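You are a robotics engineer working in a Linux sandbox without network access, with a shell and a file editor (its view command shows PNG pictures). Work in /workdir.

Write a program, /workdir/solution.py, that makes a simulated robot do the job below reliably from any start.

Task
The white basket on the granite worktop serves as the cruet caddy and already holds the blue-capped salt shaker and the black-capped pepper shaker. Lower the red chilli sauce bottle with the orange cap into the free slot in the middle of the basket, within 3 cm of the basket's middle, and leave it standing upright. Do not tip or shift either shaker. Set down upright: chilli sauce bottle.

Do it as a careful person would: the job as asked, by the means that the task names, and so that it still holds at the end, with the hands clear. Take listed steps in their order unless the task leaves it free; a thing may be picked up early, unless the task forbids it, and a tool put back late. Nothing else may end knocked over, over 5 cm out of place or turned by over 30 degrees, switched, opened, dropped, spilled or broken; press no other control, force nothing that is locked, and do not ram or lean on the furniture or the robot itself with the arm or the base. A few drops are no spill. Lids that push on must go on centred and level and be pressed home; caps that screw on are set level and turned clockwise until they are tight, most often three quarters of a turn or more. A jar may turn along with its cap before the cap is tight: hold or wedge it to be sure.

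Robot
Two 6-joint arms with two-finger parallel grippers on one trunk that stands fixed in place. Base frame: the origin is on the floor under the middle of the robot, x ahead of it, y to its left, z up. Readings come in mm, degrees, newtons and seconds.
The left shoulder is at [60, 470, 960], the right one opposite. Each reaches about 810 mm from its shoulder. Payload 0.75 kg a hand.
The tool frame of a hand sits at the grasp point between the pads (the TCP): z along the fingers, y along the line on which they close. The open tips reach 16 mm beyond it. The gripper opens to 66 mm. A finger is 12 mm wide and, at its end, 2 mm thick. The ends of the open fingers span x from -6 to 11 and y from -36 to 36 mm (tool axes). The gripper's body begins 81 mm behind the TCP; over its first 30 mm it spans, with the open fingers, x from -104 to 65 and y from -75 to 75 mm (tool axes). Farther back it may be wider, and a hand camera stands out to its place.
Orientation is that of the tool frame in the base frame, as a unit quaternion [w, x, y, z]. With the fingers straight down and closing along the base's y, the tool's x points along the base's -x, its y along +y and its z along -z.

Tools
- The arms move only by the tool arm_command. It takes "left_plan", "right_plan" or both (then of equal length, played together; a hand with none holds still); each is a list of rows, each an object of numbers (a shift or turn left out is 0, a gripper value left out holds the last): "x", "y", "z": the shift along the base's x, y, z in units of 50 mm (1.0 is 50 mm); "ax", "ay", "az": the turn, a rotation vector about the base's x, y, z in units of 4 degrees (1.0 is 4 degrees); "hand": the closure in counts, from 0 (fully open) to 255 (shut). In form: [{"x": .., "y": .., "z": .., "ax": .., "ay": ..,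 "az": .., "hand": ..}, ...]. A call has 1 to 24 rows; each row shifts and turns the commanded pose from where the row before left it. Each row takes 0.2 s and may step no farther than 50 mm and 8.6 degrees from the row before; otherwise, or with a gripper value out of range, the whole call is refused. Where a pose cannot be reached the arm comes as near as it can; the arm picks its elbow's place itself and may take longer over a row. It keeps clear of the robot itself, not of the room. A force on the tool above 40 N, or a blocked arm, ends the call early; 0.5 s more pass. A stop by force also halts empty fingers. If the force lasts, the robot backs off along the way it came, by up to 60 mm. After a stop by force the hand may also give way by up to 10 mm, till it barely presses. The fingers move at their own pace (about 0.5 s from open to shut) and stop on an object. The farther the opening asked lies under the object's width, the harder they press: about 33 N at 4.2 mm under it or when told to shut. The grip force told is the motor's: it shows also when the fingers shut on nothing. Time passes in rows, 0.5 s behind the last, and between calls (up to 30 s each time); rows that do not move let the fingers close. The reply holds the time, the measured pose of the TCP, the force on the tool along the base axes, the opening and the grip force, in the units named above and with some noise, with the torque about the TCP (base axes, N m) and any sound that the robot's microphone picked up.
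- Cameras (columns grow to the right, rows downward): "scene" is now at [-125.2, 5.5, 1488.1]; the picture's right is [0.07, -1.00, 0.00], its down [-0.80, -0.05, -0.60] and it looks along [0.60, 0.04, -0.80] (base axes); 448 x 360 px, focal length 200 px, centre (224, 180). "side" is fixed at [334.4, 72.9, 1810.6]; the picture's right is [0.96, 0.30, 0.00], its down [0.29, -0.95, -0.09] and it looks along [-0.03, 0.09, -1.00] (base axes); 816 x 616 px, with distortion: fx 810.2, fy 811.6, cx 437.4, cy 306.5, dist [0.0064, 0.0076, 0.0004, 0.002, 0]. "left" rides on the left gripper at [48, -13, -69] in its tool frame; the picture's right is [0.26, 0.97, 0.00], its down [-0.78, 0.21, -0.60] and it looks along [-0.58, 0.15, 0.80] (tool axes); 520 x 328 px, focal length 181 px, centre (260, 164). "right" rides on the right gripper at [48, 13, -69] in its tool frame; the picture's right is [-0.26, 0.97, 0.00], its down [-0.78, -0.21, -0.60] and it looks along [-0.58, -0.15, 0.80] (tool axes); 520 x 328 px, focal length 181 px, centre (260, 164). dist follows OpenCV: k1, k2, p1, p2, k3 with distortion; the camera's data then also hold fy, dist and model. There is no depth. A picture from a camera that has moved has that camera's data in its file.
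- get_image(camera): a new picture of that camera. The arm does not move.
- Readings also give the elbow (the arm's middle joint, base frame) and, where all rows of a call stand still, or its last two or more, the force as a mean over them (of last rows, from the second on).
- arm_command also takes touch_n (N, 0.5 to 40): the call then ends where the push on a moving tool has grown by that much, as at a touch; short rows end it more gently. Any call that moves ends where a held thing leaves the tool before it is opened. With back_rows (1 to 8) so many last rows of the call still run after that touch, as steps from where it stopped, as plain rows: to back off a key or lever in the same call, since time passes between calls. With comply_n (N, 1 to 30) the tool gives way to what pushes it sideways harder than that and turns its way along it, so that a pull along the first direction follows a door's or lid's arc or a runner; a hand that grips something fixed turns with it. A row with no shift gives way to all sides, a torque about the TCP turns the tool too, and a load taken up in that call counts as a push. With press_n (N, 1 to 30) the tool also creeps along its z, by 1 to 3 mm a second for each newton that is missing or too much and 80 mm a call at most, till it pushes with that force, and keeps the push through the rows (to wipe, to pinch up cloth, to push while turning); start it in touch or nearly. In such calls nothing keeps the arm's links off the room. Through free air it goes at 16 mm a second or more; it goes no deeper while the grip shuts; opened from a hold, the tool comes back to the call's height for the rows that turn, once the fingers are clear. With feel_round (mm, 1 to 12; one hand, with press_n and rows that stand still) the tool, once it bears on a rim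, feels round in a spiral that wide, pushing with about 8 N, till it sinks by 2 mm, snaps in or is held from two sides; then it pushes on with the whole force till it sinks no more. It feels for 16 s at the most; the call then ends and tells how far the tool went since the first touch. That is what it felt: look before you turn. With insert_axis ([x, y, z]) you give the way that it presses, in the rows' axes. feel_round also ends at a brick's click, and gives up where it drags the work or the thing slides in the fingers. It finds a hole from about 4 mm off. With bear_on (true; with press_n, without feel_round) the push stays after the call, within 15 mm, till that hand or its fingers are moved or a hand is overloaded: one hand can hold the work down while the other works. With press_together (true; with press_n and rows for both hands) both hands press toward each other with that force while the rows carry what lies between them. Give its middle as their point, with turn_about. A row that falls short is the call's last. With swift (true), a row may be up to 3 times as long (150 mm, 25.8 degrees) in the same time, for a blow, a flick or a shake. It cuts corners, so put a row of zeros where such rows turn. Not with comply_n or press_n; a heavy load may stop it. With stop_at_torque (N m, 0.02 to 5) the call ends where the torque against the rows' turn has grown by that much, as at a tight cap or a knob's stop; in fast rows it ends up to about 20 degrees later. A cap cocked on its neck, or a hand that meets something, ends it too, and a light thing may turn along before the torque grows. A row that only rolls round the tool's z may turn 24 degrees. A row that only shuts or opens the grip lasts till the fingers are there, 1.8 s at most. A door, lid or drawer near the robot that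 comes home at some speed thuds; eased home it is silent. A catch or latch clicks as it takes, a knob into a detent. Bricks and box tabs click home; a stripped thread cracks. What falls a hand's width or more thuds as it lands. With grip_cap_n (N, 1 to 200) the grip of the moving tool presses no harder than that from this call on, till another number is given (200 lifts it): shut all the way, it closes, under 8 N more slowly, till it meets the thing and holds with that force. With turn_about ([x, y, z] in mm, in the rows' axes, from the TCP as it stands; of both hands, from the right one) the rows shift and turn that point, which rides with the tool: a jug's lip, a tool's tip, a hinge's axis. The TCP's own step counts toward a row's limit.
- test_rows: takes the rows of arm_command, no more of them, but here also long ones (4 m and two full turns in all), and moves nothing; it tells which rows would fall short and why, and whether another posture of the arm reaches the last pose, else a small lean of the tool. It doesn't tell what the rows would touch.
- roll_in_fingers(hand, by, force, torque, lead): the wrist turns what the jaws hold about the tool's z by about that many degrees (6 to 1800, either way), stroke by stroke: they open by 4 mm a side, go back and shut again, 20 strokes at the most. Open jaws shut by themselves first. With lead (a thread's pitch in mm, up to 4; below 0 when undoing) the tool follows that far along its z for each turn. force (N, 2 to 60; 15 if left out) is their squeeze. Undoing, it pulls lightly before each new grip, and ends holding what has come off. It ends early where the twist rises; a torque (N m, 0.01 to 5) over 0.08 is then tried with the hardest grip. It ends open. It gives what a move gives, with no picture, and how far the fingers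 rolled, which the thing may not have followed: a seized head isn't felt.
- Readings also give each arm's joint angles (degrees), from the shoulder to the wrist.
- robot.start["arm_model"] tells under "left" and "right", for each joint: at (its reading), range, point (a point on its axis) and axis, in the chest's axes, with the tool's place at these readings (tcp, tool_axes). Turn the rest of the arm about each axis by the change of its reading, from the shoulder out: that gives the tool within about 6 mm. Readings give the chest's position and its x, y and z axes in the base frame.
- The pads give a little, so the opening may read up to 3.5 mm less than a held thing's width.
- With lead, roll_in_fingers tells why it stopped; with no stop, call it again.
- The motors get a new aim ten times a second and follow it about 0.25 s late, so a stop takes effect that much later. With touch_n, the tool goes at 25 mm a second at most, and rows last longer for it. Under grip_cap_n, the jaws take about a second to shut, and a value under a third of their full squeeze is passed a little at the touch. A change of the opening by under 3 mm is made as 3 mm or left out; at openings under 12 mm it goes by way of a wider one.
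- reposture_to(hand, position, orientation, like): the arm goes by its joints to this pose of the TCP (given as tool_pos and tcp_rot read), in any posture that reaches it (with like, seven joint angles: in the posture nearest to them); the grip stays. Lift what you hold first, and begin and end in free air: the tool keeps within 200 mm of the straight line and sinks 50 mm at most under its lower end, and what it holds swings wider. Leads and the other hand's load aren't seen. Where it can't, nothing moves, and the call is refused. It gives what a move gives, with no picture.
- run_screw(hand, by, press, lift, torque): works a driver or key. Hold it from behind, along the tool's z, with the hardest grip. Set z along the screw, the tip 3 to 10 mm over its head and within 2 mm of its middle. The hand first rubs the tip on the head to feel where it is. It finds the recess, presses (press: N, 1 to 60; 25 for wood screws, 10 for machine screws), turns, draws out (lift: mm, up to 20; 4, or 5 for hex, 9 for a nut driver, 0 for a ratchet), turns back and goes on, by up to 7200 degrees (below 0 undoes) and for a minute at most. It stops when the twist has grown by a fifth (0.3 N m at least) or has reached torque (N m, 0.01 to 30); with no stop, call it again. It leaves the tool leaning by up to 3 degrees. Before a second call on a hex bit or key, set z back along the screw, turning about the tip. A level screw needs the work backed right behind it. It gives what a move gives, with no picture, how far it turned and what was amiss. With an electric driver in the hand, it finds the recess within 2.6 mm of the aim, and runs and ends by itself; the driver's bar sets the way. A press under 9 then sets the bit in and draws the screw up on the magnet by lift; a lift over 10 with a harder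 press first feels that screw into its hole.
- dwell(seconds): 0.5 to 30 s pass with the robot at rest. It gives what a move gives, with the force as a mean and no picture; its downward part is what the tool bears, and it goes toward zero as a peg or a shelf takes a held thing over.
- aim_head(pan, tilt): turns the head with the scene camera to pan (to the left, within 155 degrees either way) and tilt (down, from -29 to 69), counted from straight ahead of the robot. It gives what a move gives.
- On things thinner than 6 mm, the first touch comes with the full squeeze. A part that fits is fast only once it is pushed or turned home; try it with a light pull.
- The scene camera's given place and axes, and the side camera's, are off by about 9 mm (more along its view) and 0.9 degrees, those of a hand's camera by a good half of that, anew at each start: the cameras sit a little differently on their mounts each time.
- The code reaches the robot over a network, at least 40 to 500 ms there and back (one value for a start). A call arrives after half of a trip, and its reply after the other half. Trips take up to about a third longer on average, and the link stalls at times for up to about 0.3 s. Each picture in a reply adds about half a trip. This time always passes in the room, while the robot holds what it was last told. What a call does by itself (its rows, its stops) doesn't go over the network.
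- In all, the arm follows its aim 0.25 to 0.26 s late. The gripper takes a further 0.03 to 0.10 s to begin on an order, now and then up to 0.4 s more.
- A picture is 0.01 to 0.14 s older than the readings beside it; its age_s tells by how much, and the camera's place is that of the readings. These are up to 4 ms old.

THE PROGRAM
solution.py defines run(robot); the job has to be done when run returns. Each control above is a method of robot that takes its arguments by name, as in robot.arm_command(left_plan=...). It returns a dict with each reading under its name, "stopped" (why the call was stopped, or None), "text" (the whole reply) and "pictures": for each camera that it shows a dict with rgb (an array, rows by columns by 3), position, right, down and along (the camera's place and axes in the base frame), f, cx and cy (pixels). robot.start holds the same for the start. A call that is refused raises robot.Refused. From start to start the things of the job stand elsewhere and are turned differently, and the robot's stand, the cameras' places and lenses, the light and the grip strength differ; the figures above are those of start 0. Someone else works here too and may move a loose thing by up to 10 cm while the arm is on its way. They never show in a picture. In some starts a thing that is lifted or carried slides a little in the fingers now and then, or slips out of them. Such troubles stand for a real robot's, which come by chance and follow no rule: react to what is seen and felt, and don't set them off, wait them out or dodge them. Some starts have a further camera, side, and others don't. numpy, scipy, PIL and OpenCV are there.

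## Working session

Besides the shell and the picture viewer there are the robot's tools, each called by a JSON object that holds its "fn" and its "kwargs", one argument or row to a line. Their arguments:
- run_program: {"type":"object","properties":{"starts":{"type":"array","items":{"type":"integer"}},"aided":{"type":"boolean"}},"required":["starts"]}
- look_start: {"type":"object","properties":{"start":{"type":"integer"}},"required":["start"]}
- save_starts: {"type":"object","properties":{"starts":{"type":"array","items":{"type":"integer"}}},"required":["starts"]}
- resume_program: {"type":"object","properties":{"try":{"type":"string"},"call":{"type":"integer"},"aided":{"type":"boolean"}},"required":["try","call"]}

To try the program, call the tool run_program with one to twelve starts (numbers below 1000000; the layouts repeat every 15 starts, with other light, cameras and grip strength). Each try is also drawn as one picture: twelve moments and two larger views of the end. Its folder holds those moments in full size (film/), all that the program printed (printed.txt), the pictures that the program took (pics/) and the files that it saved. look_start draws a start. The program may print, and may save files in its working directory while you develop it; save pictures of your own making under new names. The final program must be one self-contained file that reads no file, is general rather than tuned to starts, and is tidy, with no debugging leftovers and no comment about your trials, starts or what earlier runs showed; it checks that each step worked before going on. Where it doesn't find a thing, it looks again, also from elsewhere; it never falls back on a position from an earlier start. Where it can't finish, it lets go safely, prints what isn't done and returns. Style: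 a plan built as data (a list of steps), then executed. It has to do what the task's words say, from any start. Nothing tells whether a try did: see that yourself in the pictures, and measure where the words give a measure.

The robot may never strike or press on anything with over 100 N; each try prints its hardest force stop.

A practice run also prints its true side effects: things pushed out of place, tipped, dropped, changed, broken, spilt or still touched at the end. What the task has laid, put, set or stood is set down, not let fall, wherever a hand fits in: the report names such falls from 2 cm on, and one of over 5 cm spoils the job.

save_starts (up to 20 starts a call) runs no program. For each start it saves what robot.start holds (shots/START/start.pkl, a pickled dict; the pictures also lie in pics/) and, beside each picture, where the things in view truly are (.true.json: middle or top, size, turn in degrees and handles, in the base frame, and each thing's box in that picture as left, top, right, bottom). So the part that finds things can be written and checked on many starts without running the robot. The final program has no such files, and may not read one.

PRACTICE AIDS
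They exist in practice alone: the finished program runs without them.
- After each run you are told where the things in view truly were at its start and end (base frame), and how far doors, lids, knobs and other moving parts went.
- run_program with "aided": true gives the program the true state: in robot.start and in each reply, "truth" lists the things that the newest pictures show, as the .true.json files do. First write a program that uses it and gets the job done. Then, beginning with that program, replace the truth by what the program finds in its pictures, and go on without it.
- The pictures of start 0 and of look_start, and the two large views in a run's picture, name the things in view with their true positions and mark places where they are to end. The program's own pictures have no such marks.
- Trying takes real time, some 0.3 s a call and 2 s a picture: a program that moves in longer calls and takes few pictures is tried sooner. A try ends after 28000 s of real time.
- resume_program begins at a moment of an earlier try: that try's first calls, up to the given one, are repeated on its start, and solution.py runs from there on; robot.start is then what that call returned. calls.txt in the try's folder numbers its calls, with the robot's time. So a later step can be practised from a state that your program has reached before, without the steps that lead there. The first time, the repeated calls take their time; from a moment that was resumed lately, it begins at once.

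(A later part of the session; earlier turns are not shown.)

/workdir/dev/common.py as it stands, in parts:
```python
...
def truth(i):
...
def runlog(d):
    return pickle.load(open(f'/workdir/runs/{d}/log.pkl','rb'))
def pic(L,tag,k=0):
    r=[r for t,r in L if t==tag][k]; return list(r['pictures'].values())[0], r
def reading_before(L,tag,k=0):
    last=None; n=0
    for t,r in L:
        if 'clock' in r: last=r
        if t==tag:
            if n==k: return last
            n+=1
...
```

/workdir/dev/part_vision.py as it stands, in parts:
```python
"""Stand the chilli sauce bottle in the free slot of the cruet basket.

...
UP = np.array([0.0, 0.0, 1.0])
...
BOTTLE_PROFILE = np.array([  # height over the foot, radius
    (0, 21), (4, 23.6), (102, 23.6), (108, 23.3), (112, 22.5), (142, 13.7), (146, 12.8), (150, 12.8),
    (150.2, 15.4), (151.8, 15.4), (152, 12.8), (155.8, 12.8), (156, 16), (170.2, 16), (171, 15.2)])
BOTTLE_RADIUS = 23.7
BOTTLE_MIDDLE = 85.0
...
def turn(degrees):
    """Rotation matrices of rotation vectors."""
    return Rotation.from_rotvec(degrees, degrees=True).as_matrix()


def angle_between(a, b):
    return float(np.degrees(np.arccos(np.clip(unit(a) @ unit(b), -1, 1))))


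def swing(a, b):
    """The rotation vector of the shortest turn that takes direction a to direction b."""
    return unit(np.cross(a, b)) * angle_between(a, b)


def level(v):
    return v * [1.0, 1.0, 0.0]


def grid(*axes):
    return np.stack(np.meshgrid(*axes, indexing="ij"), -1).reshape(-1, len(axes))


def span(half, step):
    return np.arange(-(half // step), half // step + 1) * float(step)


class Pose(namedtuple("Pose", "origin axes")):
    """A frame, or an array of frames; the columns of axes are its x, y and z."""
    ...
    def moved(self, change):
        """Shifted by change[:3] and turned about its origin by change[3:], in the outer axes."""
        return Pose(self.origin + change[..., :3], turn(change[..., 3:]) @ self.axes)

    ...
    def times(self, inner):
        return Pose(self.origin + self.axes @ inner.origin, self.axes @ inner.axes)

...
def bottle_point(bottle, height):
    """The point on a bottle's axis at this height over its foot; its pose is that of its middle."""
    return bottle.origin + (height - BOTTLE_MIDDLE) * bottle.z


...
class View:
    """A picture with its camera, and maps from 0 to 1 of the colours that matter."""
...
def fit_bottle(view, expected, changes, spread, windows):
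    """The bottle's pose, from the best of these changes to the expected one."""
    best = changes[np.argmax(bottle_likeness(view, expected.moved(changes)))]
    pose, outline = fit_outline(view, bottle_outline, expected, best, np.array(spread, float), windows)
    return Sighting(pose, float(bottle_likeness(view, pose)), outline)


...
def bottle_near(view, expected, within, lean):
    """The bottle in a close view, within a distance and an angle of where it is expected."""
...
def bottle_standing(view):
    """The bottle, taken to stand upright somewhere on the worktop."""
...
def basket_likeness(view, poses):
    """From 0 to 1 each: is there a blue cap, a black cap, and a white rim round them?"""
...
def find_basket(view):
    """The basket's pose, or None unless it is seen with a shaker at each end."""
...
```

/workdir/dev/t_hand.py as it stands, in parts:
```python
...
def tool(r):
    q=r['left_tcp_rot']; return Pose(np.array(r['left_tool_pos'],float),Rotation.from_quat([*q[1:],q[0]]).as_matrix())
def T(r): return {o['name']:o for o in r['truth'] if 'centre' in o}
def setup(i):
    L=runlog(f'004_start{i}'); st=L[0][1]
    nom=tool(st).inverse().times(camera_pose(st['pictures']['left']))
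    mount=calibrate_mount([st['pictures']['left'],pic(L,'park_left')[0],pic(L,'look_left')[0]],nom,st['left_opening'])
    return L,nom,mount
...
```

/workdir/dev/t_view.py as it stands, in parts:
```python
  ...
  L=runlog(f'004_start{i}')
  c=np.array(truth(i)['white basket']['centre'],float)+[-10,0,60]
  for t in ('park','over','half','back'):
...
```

```bash
cd /workdir/dev; python - <<'E'
s=open('part_vision.py').read()
s=s.replace("(0, 21), (4, 23.6), (102, 23.6), (108, 23.3)","(0, 21), (4, 23.8), (94, 23.8), (108, 23.3)").replace("BOTTLE_RADIUS = 23.7","BOTTLE_RADIUS = 23.9")
open('part_vision.py','w').write(s)
E
cat > t_align.py <<'E'
from t_hand import *
A=[];B=[]
for i in range(1,13):
    L,nom,mount=setup(i); askew=np.eye(3); dz=0
    def TL(t): tl=tool(reading_before(L,t+'_left')); return Pose(tl.origin+dz*UP,tl.axes@askew)
    def C(t): return np.array(T(pic(L,t+'_scene')[1])['chilli sauce bottle']['centre'],float)+UP
    def see(t): 
        return bottle_near(View(pic(L,t+'_left')[0],TL(t).times(mount)),Pose(C(t),np.eye(3)),20,10).pose
    b=see('in'); a=TL('in').axes; askew=a.T@turn(swing(b.z,UP))@a
    b=see('in'); dz=880-bottle_point(b,0)[2]; b=see('in')
    v=View(pic(L,'park_scene')[0]); s=bottle_standing(v); k=find_basket(v); K=np.array(truth(i)['white basket']['centre'])
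    shiftA=level(s.pose.origin-b.origin)
    line=f'{i:2d} park like {s.likeness:.2f} out {s.outline:.2f} bask {np.round(basket_likeness(v,k)*100)} rel {(k.origin-s.pose.origin-(K-C("in")))[:2]} '
    if i not in (4,6,7):
      for t in ('over','half'):
        h=see(t); v=View(pic(L,t+'_scene')[0]); k=find_basket(v)
        g=grid(span(30,3),span(30,3),[0],[0],[0],[0])
        s=fit_bottle(v,h,g,[1e4,1e4,.1,.1,.1,.1],(3,2,2))
        eA=(k.origin-shiftA-h.origin-(K-C(t)))[:2]; eB=(k.origin-s.pose.origin-(K-C(t)))[:2]
        line+=f'| {t} dz {h.origin[2]-C(t)[2]:.1f} tilt {angle_between(h.z,UP):.0f}/{T(pic(L,t+"_scene")[1])["chilli sauce bottle"]["tilt"]} A {eA} B {eB} {s.likeness:.2f} {s.outline:.2f} '; A.append(eA); B.append(eB)
    print(line)
print(np.mean(A,0),np.std(A,0),np.mean(B,0),np.std(B,0))
E
python t_align.py
```

```text
 1 park like 0.90 out 0.83 bask [74. 67. 69.] rel [ 4.3 -0.8] | over dz -0.2 tilt 3/3 A [4.5 0.4] B [-2.2  1. ] 0.68 0.62 | half dz -0.4 tilt 2/3 A [ 3.7 -1. ] B [1.2 0.2] 0.66 0.63 
 2 park like 0.86 out 0.89 bask [90. 91. 86.] rel [-0.8 -0.6] | over dz 0.6 tilt 7/7 A [0.6 1.4] B [-2.  -1.2] 0.68 0.65 | half dz 1.7 tilt 7/6 A [-0.2  1.7] B [ 0.9 -0.2] 0.67 0.66 
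 3 park like 0.93 out 0.90 bask [100.  92.  81.] rel [-3.8 -0.8] | over dz 0.8 tilt 8/7 A [-5.4  0.6] B [1.  2.5] 0.69 0.62 | half dz 0.8 tilt 7/6 A [-5.1  1.6] B [0.5 2.3] 0.71 0.60 
 4 park like 0.79 out 0.97 bask [88. 78. 80.] rel [1.7 0.5] 
 5 park like 0.86 out 0.79 bask [77. 90. 79.] rel [-3.7 -0.4] | over dz -0.8 tilt 2/3 A [-3.5 -3.2] B [1.9 2.7] 0.65 0.56 | half dz -0.5 tilt 2/2 A [-3.8 -2.7] B [-1. -0.] 0.66 0.61 
 6 park like 0.93 out 0.80 bask [99. 89. 69.] rel [5.5 1.9] 
 7 park like 0.89 out 0.93 bask [63. 62. 74.] rel [-3.6  3.2] 
 8 park like 0.85 out 0.93 bask [94. 42. 86.] rel [7.  6.5] | over dz -0.8 tilt 3/3 A [4.5 4.7] B [-6.4 -0.5] 0.69 0.65 | half dz -0.9 tilt 3/3 A [4.1 4.7] B [-4.2 -0.2] 0.69 0.66 
 9 park like 0.92 out 0.83 bask [81. 88. 63.] rel [ 1.6 -0.2] | over dz 0.9 tilt 6/5 A [-0.4  0.3] B [-1.9 -1.4] 0.73 0.70 | half dz 0.8 tilt 6/4 A [ 0.5 -0.2] B [ 0.2 -1. ] 0.73 0.74 
10 park like 0.84 out 0.89 bask [65. 82. 65.] rel [-3.1  3. ] | over dz 0.0 tilt 4/4 A [-3.4  2.8] B [2.4 1.7] 0.66 0.60 | half dz 0.2 tilt 4/4 A [-4.   2.8] B [1.4 2.4] 0.65 0.62 
11 park like 0.93 out 0.80 bask [77. 86. 47.] rel [ 3.4 -0.4] | over dz 2.2 tilt 5/5 A [-1.4 -4.8] B [ 3.7 -1.3] 0.73 0.62 | half dz 1.1 tilt 5/5 A [-1.4 -3. ] B [2.  0.6] 0.70 0.63 
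12 park like 0.87 out 0.94 bask [88. 84. 85.] rel [-2.6 -0.1] | over dz 1.0 tilt 8/6 A [-4.9 -0.4] B [-0.6 -1.7] 0.66 0.73 | half dz 0.7 tilt 8/6 A [-4.2  0.7] B [ 0.8 -0.6] 0.64 0.70 
[-1.1  0.4] [3.4 2.6] [-0.1  0.3] [2.4 1.4]
```

```bash
cd /workdir/dev; python - <<'E'
from common import *
L=runlog('004_start4')
for t,r in L:
    if t in('lift','touch'): print(t,r['stopped'],'\n',r['text'][:900],'\n')
L=runlog('004_start3')
for t,r in L:
    if t in('touch',): print(t,r['stopped'],'\n',r['text'][:500],'\n')
for i in range(1,13):
    L=runlog(f'004_start{i}'); s=L[0][1]
    print(i,s['left_tool_pos'],s['right_tool_pos'],end=' | ')
    for t,r in L:
        if t in ('park','look','near','in','lift','over','half'): print(t,np.round(np.array(r['left_tool_pos'])-r['cmd'][3]).astype(int),end=' ')
    print()
E
```

```text
lift stopped in row 5 (left hand): the held thing left the tool; the commanded pose is now the measured one 
 clock: 22.3
left_tool_pos: [397.4, 158.4, 1101.4]
left_tcp_rot: [0.355, 0.335, 0.862, -0.139]
left_wrist_force: [-1.4, 0.3, -1.1]
left_torque: [-0.09, -0.25, -0.01]
left_opening: 0.0
left_gripper_force: 16.5
left_joint angles: [42.8, -7.6, 0.0, 101.8, -0.3, 41.1, 0.5]
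left_elbow: [74.1, 457.0, 1265.0]
right_tool_pos: [395.7, -469.6, 1036.3]
right_tcp_rot: [-0.004, -0.002, 1.0, 0.0]
right_wrist_force: [1.0, -0.2, 1.0]
right_torque: [0.01, 0.01, -0.02]
right_opening: 66.0
right_gripper_force: 0.1
right_joint angles: [0.1, -3.9, 0.0, 99.2, 0.0, 85.3, -0.2]
right_elbow: [99.1, -469.9, 1262.8]
left joints allow a turn about the tool's z of: [170.0, -170.0]
chest position: [0.0, 0.1, 960.1]
chest axes: [[1.0, 0.0, 0.0], [0.0, 1.0, 0.0], [0.0, 0.0, 1.0]]
head pan, tilt: [15.1, 45.0]
stopped in row 5 (left hand): the held thing left the tool; the commanded pose is now the measured one 

touch None 
 clock: 35.8
left_tool_pos: [539.1, 196.5, 1012.5]
left_tcp_rot: [0.372, 0.236, 0.893, -0.096]
left_wrist_force: [2.3, 0.7, 6.3]
left_torque: [0.18, 0.44, -0.02]
left_opening: 0.0
left_gripper_force: 16.6
left_joint angles: [29.9, 12.5, 0.0, 94.3, -0.9, 28.1, 0.9]
left_elbow: [167.1, 409.0, 1240.1]
right_tool_pos: [395.7, -469.4, 1036.1]
right_tcp_rot: [-0.003, -0.002, 1.0, 0.0]
right_wrist_force: [0.3, -0.7, 1.3]
right_torque: [0.02, 0.18, 0.08]
right_opening: 66.0
right_gripper_force: 0.0
right_joint angles: [0.1, -4.0, 0.0, 99.3, 0.0, 85.2, -0.2]
right_elbow: [99.1, -469.9, 1262.8]
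left joints allow a turn about the tool's z of: [170.0, -170.0]
chest position: [0.0, 0.1, 960.1]
chest axes: [[1.0, 0.0, 0.0], [0.0, 1.0, 0.0], [0.0, 0.0, 1.0]]
head pan, tilt: [15.1, 45.0] 

touch stopped in row 8 (left hand): the force on the tool changed by as much as was asked; the commanded pose now lies on the row's line, as far along as the tool got 
 clock: 34.1
left_tool_pos: [524.0, 143.9, 1032.7]
left_tcp_rot: [0.375, 0.28, 0.875, -0.123]
left_wrist_force: [0.3, -1.4, -1.3]
left_torque: [-0.22, -0.49, 0.04]
left_opening: 34.6
left_gripper_force: 32.3
left_joint angles: [34.9, 13.9, 0.0, 88.9, 1.5, 30.7, -1.6]
left_elbow: [166.9, 396.1, 1237.0]
right_tool_pos: [396.2, -470.3, 1036.2]
right_tcp_rot: [-0.005, -0.001, 1.0, -0.001]
right_wrist_force: [-0.7, 0.6, 0.0]
right_torque: [-0.01, 0.0, -0.01]
right_opening: 66.1
right_gripper_force: 0. 

1 [286.3, 305.8, 1187.2] [395.6, -469.4, 1036.4] | park [ 2 -2  0] look [-1  3 -2] near [-2  1  6] in [ 0  2 -4] lift [ 3 -4 -2] over [-5  1 12] half [  4  -2 -15] 
2 [342.0, 404.7, 1136.0] [395.6, -469.6, 1036.8] | park [ 5 -1 -2] look [-4  1  1] near [-2  1  4] in [-2  1 -3] lift [ 3 -4  2] over [-3  0  5] half [0 0 5] 
3 [315.2, 275.7, 1080.9] [395.9, -470.3, 1036.4] | park [ 5 -3 -2] look [-3  2  2] near [-2  2  5] in [-3  2 -7] lift [ 2 -3  1] over [-1 -1  4] half [  3  -1 -11] 
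4 [316.3, 273.8, 1147.3] [396.0, -469.9, 1036.9] | park [ 5 -1 -1] look [-4  2  2] near [-3  0  3] in [-3  2 -4] lift [  4  -5 -46] over [-2 -1 -2] half [ 1  0 -4] 
5 [371.8, 418.2, 1081.9] [287.7, -38.0, 1078.8] | park [ 7 -2 -1] look [-6  1  3] near [-1  0  2] in [-1  3 -5] lift [ 5 -4 -2] over [-5  7 15] half [ 1 -2  3] 
6 [428.4, 361.8, 1080.9] [395.8, -469.1, 1036.9] | park [ 7 -2 -1] look [-7  3  7] near [-2  0 -6] in [0 1 0] lift [  4  -3 -47] over [0 0 1] half [ 3  0 -9] 
7 [321.6, 268.2, 1128.4] [288.9, -26.2, 1079.4] | park [ 4 -1  1] look [-3  1  1] near [-2  1  6] in [-3  2 -6] lift [  3  -2 -44] over [-2  0 -2] half [ 4 -1 -6] 
8 [429.7, 382.0, 1080.3] [396.0, -469.6, 1036.5] | park [ 5 -2  0] look [-6  3  6] near [-2  0 -6] in [-1  1  1] lift [ 4 -6 -4] over [-4  4 13] half [ 1 -1 -1] 
9 [304.8, 287.2, 1166.0] [287.4, -40.3, 1079.2] | park [ 2 -1 -1] look [-3  4  5] near [ 0  0 -3] in [-1 -1  2] lift [ 5 -3  0] over [-5  0 11] half [ 2  0 -5] 
10 [369.2, 300.2, 1103.0] [395.8, -469.9, 1037.0] | park [ 7  0 -2] look [-4 -3 -2] near [-4  0  7] in [-1  5 -5] lift [ 5 -6 -1] over [-5  3  9] half [2 0 1] 
11 [286.9, 208.1, 1151.6] [288.5, -30.4, 1078.7] | park [ 2  0 -1] look [-4  4 -3] near [-1  0  0] in [-1  0 -2] lift [3 2 8] over [ 1 -3 -1] half [  4   0 -23] 
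12 [349.8, 484.7, 1112.5] [396.1, -470.0, 1036.4] | park [ 5 -1 -5] look [-2  0  5] near [-1  1  5] in [-1  3 -4] lift [ 2 -2  3] over [-2  2  2] half [2 0 3] 
```

```bash
cd /workdir/dev; python - <<'E'
from t_hand import *
for i in (1,3,5,8,11):
    L=runlog(f'004_start{i}'); c=tool(L[0][1]); q0=np.array(L[0][1]['left_joint angles']); print('start',i)
    for t,r in L:
        if 'cmd' in r and r['cmd'][0]=='left':
            c=c.moved(np.r_[r['cmd'][1],r['cmd'][2]]); m=tool(r); q=np.array(r['left_joint angles'])
            if t in('touch',): break
            print(f'  {t:6s} lead',c.origin-m.origin,Rotation.from_matrix(c.axes@m.axes.T).as_rotvec(degrees=True),'err',m.origin-r['cmd'][3],'dq',q-q0); q0=q
E
```

```text
start 1
  up     lead [ 0.   0.  -0.1] [0. 0. 0.] err [0.  0.  0.1] dq [ 0.   0.   0.  -0.1  0.   0.   0. ]
  park   lead [-2.4  1.6  0.3] [-0.  -0.8 -0. ] err [ 2.4 -1.6 -0.4] dq [-19.5  -6.3   0.   11.9   0.   -4.6 -19.6]
  look   lead [-0.8 -1.1  2.5] [-0.2 -0.9  0.1] err [-1.5  2.6 -2. ] dq [ 22.2 -14.9   0.   34.4   1.  -65.8 -17.3]
  near   lead [ 1.6 -1.9 -3.7] [0.7 0.3 0.2] err [-2.4  0.9  6.2] dq [  0.7   9.5   0.    1.9  -1.  -12.9   0.9]
  near2  lead [ 4.5 -2.2 -0.4] [ 0.6 -0.   0.4] err [-2.9  0.3 -3.3] dq [0.1 1.1 0.  0.  0.1 0.8 0.1]
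  in     lead [ 4.9 -4.   3.1] [-0.1 -0.8  0.2] err [-0.4  1.8 -3.5] dq [-0.3 10.8  0.  -4.3 -0.2 -5.9  0. ]
  in2    lead [ 3.7 -3.4  4.1] [ 0.1 -0.9  0.3] err [ 1.2 -0.6 -1. ] dq [ 0.   0.   0.  -0.1  0.6 -0.9 -0.4]
  lift0  lead [ 1.2 -2.8 20.5] [-1.4 -2.2 -0.1] err [  1.3  -0.4 -17.8] dq [ 0.1 -0.1  0.  -3.6 -0.5  5.9  0.1]
  lift   lead [-1.8  1.5 22. ] [-1.1 -2.2  0.6] err [ 3.  -4.3 -1.5] dq [ -0.1  -2.5   0.  -17.9   0.9  18.1  -0.8]
  over   lead [2.8 0.6 9.7] [-0.1 -1.3  0.7] err [-4.6  0.9 12.3] dq [ -6.2  32.8   0.  -43.7  -0.9   9.7   1.1]
  over2  lead [3.  0.5 9. ] [ 0.1 -1.1  0.6] err [-0.2  0.1  0.7] dq [-0.1  1.2  0.  -0.1 -0.1  0.   0.1]
  half   lead [-0.7  2.9 23.7] [-0.6 -2.2  0.5] err [  3.7  -2.4 -14.7] dq [ 0.   0.   0.  11.   0.  -9.5  0. ]
  down   lead [-1.4  3.9 30.7] [-1.3 -3.   0.6] err [ 0.7 -1.  -7. ] dq [ 0.  -0.8  0.   8.4  0.1 -7.9 -0.3]
start 3
  up     lead [ 0.9 -0.4 -1.3] [ 0.  -0.   0.1] err [-0.9  0.4  1.3] dq [  0.1   1.1   0.  -10.9   0.    9.8   0. ]
  park   lead [-4.3  2.6  0.4] [ 0.1 -0.5 -0. ] err [ 5.2 -3.  -1.7] dq [-20.9 -10.4   0.    5.    0.1   5.6 -20.8]
  look   lead [-1.3  0.4 -1. ] [-0.2 -0.5  0.5] err [-2.8  2.1  1.5] dq [ 27.8 -27.4   0.   40.6   0.5 -59.1 -17.1]
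  near   lead [ 0.7 -2.  -6.1] [ 0.6 -0.   0.4] err [-2.1  2.4  5.1] dq [  0.    9.7   0.    4.2  -0.2 -14.6   0.4]
  near2  lead [ 1.3 -1.3 -4.9] [0.5 0.1 0.3] err [-0.6 -0.6 -1.2] dq [ 0.5  1.2  0.   0.  -1.  -0.5  1.1]
  in     lead [ 4.  -3.7  1.8] [-0.1 -0.5  0.5] err [-2.7  2.4 -6.7] dq [-0.3 11.1  0.  -1.3  0.8 -8.8 -1.2]
  in2    lead [ 3.1 -1.4  0.8] [ 0.  -0.6  0.8] err [ 0.9 -2.3  1. ] dq [-0.1  0.4  0.  -1.4  0.8  0.2 -0.6]
  lift0  lead [ 1.2 -0.6 14.3] [-1.2 -1.6  0.4] err [  1.    0.  -14.9] dq [ 0.2 -0.6  0.  -3.4 -1.9  5.7  2.1]
  lift   lead [-0.8  2.5 12.9] [-1.2 -1.6  0.5] err [ 2.  -3.1  1.4] dq [ -0.1  -1.9   0.  -19.    1.   19.2  -1.2]
  over   lead [0.3 3.2 9.4] [-0.2 -0.7  0.5] err [-1.1 -0.7  3.5] dq [ -9.5  37.2   0.  -40.9   0.1   2.5  -0.1]
  over2  lead [-0.5  0.9  9.1] [-0.4 -0.8  0.2] err [0.8 2.3 0.3] dq [-0.3  0.8  0.  -1.3 -0.2  1.9  0.2]
  half   lead [-3.7  1.9 19.8] [-0.9 -1.7  0.1] err [  3.2  -1.  -10.7] dq [ 0.1  0.2  0.  10.   0.2 -9.3 -0.2]
  down   lead [-2.7  2.  26.8] [-1.5 -2.3  0. ] err [-1.  -0.1 -7. ] dq [ 0.1 -0.3  0.   8.5 -0.1 -8.5  0. ]
start 5
  up     lead [ 1.8 -0.8 -0.3] [ 0.1  0.6 -0. ] err [-1.8  0.8  0.5] dq [ -0.1   0.6   0.  -10.    0.    9.   -0.1]
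  park   lead [-5.4  1.6  1.1] [-0.1  0.   0. ] err [ 7.2 -2.4 -1.4] dq [ 7.  -8.8  0.   3.1  0.1  6.1  7. ]
  look   lead [ 0.5  0.8 -2.1] [ 0.1  0.2 -0.1] err [-5.6  0.8  3.3] dq [ 37.  -12.3   0.   31.6  -1.2 -64.9 -14.6]
  near   lead [ 1.8  1.2 -4.2] [0.6 0.6 0.1] err [-1.2 -0.4  2.1] dq [ -1.   10.7   0.    1.7   1.3 -12.7  -1.9]
  near2  lead [ 1.2 -0.2 -2. ] [ 0.6  0.2 -0.2] err [ 0.6  1.3 -2.2] dq [-0.4  0.5  0.   0.   0.4  0.4 -0.2]
  in     lead [ 2.6 -3.2  3.2] [-0.2 -0.5  0.1] err [-1.4  3.  -5.2] dq [ 0.1 10.2  0.  -3.8  0.2 -5.7 -0.5]
  in2    lead [ 3.  -2.6  4. ] [-0.3 -0.4  0.3] err [-0.4 -0.6 -0.8] dq [ 0.3  0.   0.  -0.4 -0.9 -0.6  1. ]
  lift0  lead [ 1.4  0.4 18.8] [-1.7 -1.2  0.3] err [  1.5  -2.1 -15.3] dq [-0.1  0.1  0.  -4.1  0.   5.7 -0.3]
  lift   lead [-3.4  4.9 21. ] [-2.  -1.4  0.2] err [ 4.8 -4.5 -2.2] dq [  0.   -2.    0.  -18.   -0.1  18.6   0.4]
  over   lead [ 1.5 -1.7  6.2] [-0.4 -0.7  0.1] err [-4.9  6.6 14.8] dq [-19.4   7.    0.  -10.1   0.8   1.   -0.6]
  over2  lead [ 1.6 -2.9  5.9] [-0.2 -0.8 -0.1] err [-0.1  1.2  0.3] dq [ 0.4  1.9  0.  -0.3 -0.5  0.1  0.5]
  half   lead [ 0.9 -0.8  3.3] [-0.  -0.3 -0.1] err [ 0.7 -2.1  2.6] dq [ 0.4  0.1  0.   8.3 -0.4 -8.9  0.2]
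  down   lead [2.6 0.  0.2] [ 0.  -0.1  0. ] err [-1.7 -0.8  3.1] dq [ 0.   0.6  0.   7.7 -0.2 -8.   0.1]
start 8
  up     lead [ 0.7 -0.2 -1.7] [ 0.1  0.3 -0. ] err [-0.7  0.2  1.7] dq [  0.    1.5   0.  -11.9   0.   10.1   0. ]
  park   lead [-4.2  1.8 -1.2] [ 0.  -0.1  0.1] err [ 4.9 -2.  -0.5] dq [  3.  -22.4   0.   19.3   0.    3.4   2.9]
  look   lead [ 2.5 -1.7 -6.8] [ 0.4  0.3 -0.2] err [-6.4  3.5  5.7] dq [ 28.   -5.5   0.   26.4  -0.3 -67.3 -15.4]
  near   lead [ 4.2 -1.5 -0.6] [ 0.2 -0.4  0. ] err [-1.7 -0.2 -6.2] dq [ -0.3  12.    0.    0.5   0.8 -11.2  -1.2]
  near2  lead [ 3.7 -1.5  1.6] [-0.1 -0.5  0.2] err [ 0.5 -0.1 -2.2] dq [-0.2  0.   0.  -0.7 -0.2  0.3 -0.2]
  in     lead [ 4.6 -2.3  0.8] [-0.4 -0.5  0.4] err [-0.9  0.8  0.8] dq [ 0.1  9.3  0.  -5.  -0.2 -4.3  0.1]
  in2    lead [ 3.7 -2.1 -1.1] [-0.1 -0.2  0.4] err [ 0.9 -0.2  1.9] dq [-0.1  0.1  0.  -0.1  0.  -0.7  0.2]
  lift0  lead [ 0.5 -2.2 15.1] [-0.8 -1.4 -0.1] err [  1.5   0.4 -17. ] dq [-0.1  0.1  0.  -3.3 -0.1  5.5  0.6]
  lift   lead [-3.4  4.2 19.2] [-1.2 -1.8  0.2] err [ 3.9 -6.4 -4.1] dq [  0.4  -1.1   0.  -19.    0.1  18.9  -0.5]
  over   lead [0.5 0.4 6.2] [-0.1 -0.8  0.3] err [-3.9  3.8 13. ] dq [-14.7  11.    0.  -16.4   0.2   3.2  -0.3]
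  over2  lead [ 0.8 -0.9  3.1] [ 0.2 -0.3  0.5] err [-0.3  1.3  3.1] dq [ 0.   1.2  0.   0.   0.  -0.2  0.1]
  half   lead [ 0.1 -0.2  4.1] [ 0.1 -0.5  0.3] err [ 0.7 -0.7 -1. ] dq [ 0.3  0.   0.   9.1 -0.8 -8.4  1. ]
  down   lead [1.9 0.  2.6] [ 0.2 -0.4  0.2] err [-1.8 -0.2  1.5] dq [ 0.1  0.1  0.   8.1  0.2 -8.3 -0.2]
start 11
  up     lead [ 0.   0.1 -0.2] [0. 0. 0.] err [ 0.  -0.1  0. ] dq [0. 0. 0. 0. 0. 0. 0.]
  park   lead [-1.5  0.1  1. ] [ 0.5 -0.3 -0.1] err [ 1.5  0.  -1.2] dq [-33.2 -17.6   0.   17.2   0.3   0.7 -33. ]
  look   lead [ 3.1 -4.3  3.9] [-0.1 -0.9  0. ] err [-4.4  4.3 -2.8] dq [ 27.1  16.9   0.    5.1  -0.2 -67.5 -15.9]
  near   lead [ 4.3 -4.6  4.3] [-0.3 -1.   0.3] err [-1.2  0.3 -0.4] dq [ 0.1 10.5  0.  -4.4 -0.1 -6.1 -0.2]
  near2  lead [ 4.  -3.8  2.8] [-0.1 -0.5  0.5] err [ 0.3 -0.8  1.5] dq [ 0.   0.   0.  -0.1 -0.2 -0.6  0. ]
  in     lead [ 4.8 -4.1  4.8] [-0.3 -0.5  0.7] err [-0.8  0.3 -2. ] dq [ 0.   9.8  0.  -8.1  0.  -1.1  0.1]
  in2    lead [ 3.7 -3.   4.4] [-0.2 -0.4  0.3] err [ 1.1 -1.1  0.4] dq [ 0.   0.2  0.  -0.6 -0.4  0.   0.8]
  lift0  lead [ 4.  -1.  17.6] [-0.9 -1.5  0.6] err [  0.1  -1.  -14. ] dq [-0.1  0.   0.  -3.8  1.   5.4 -1.2]
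  lift   lead [ 1.2 -2.6 10. ] [-0.6 -1.   0.3] err [2.8 1.6 7.6] dq [ -0.2   0.6   0.  -22.4  -0.5  19.8   0.4]
  over   lead [ 0.6  0.  11. ] [-0.3 -1.2  0.5] err [ 0.6 -2.6 -1. ] dq [-19.4  11.    0.  -16.9   0.2   6.5   0. ]
  over2  lead [-0.6 -0.1 12. ] [-0.2 -1.5  0.4] err [ 1.2  0.1 -1. ] dq [-0.3  0.1  0.  -0.1  0.2  0.3 -0.1]
  half   lead [-4.6  0.2 35.1] [-0.7 -3.3  0.2] err [  4.   -0.3 -23.1] dq [  0.   -2.7   0.   17.   -0.2 -12.8   0.2]
  down   lead [-3.5 -1.6 33.6] [-1.  -3.4  0.1] err [-1.1  1.8  1.5] dq [ 0.1 -2.7  0.   9.  -0.1 -7.8 -0.2]
```

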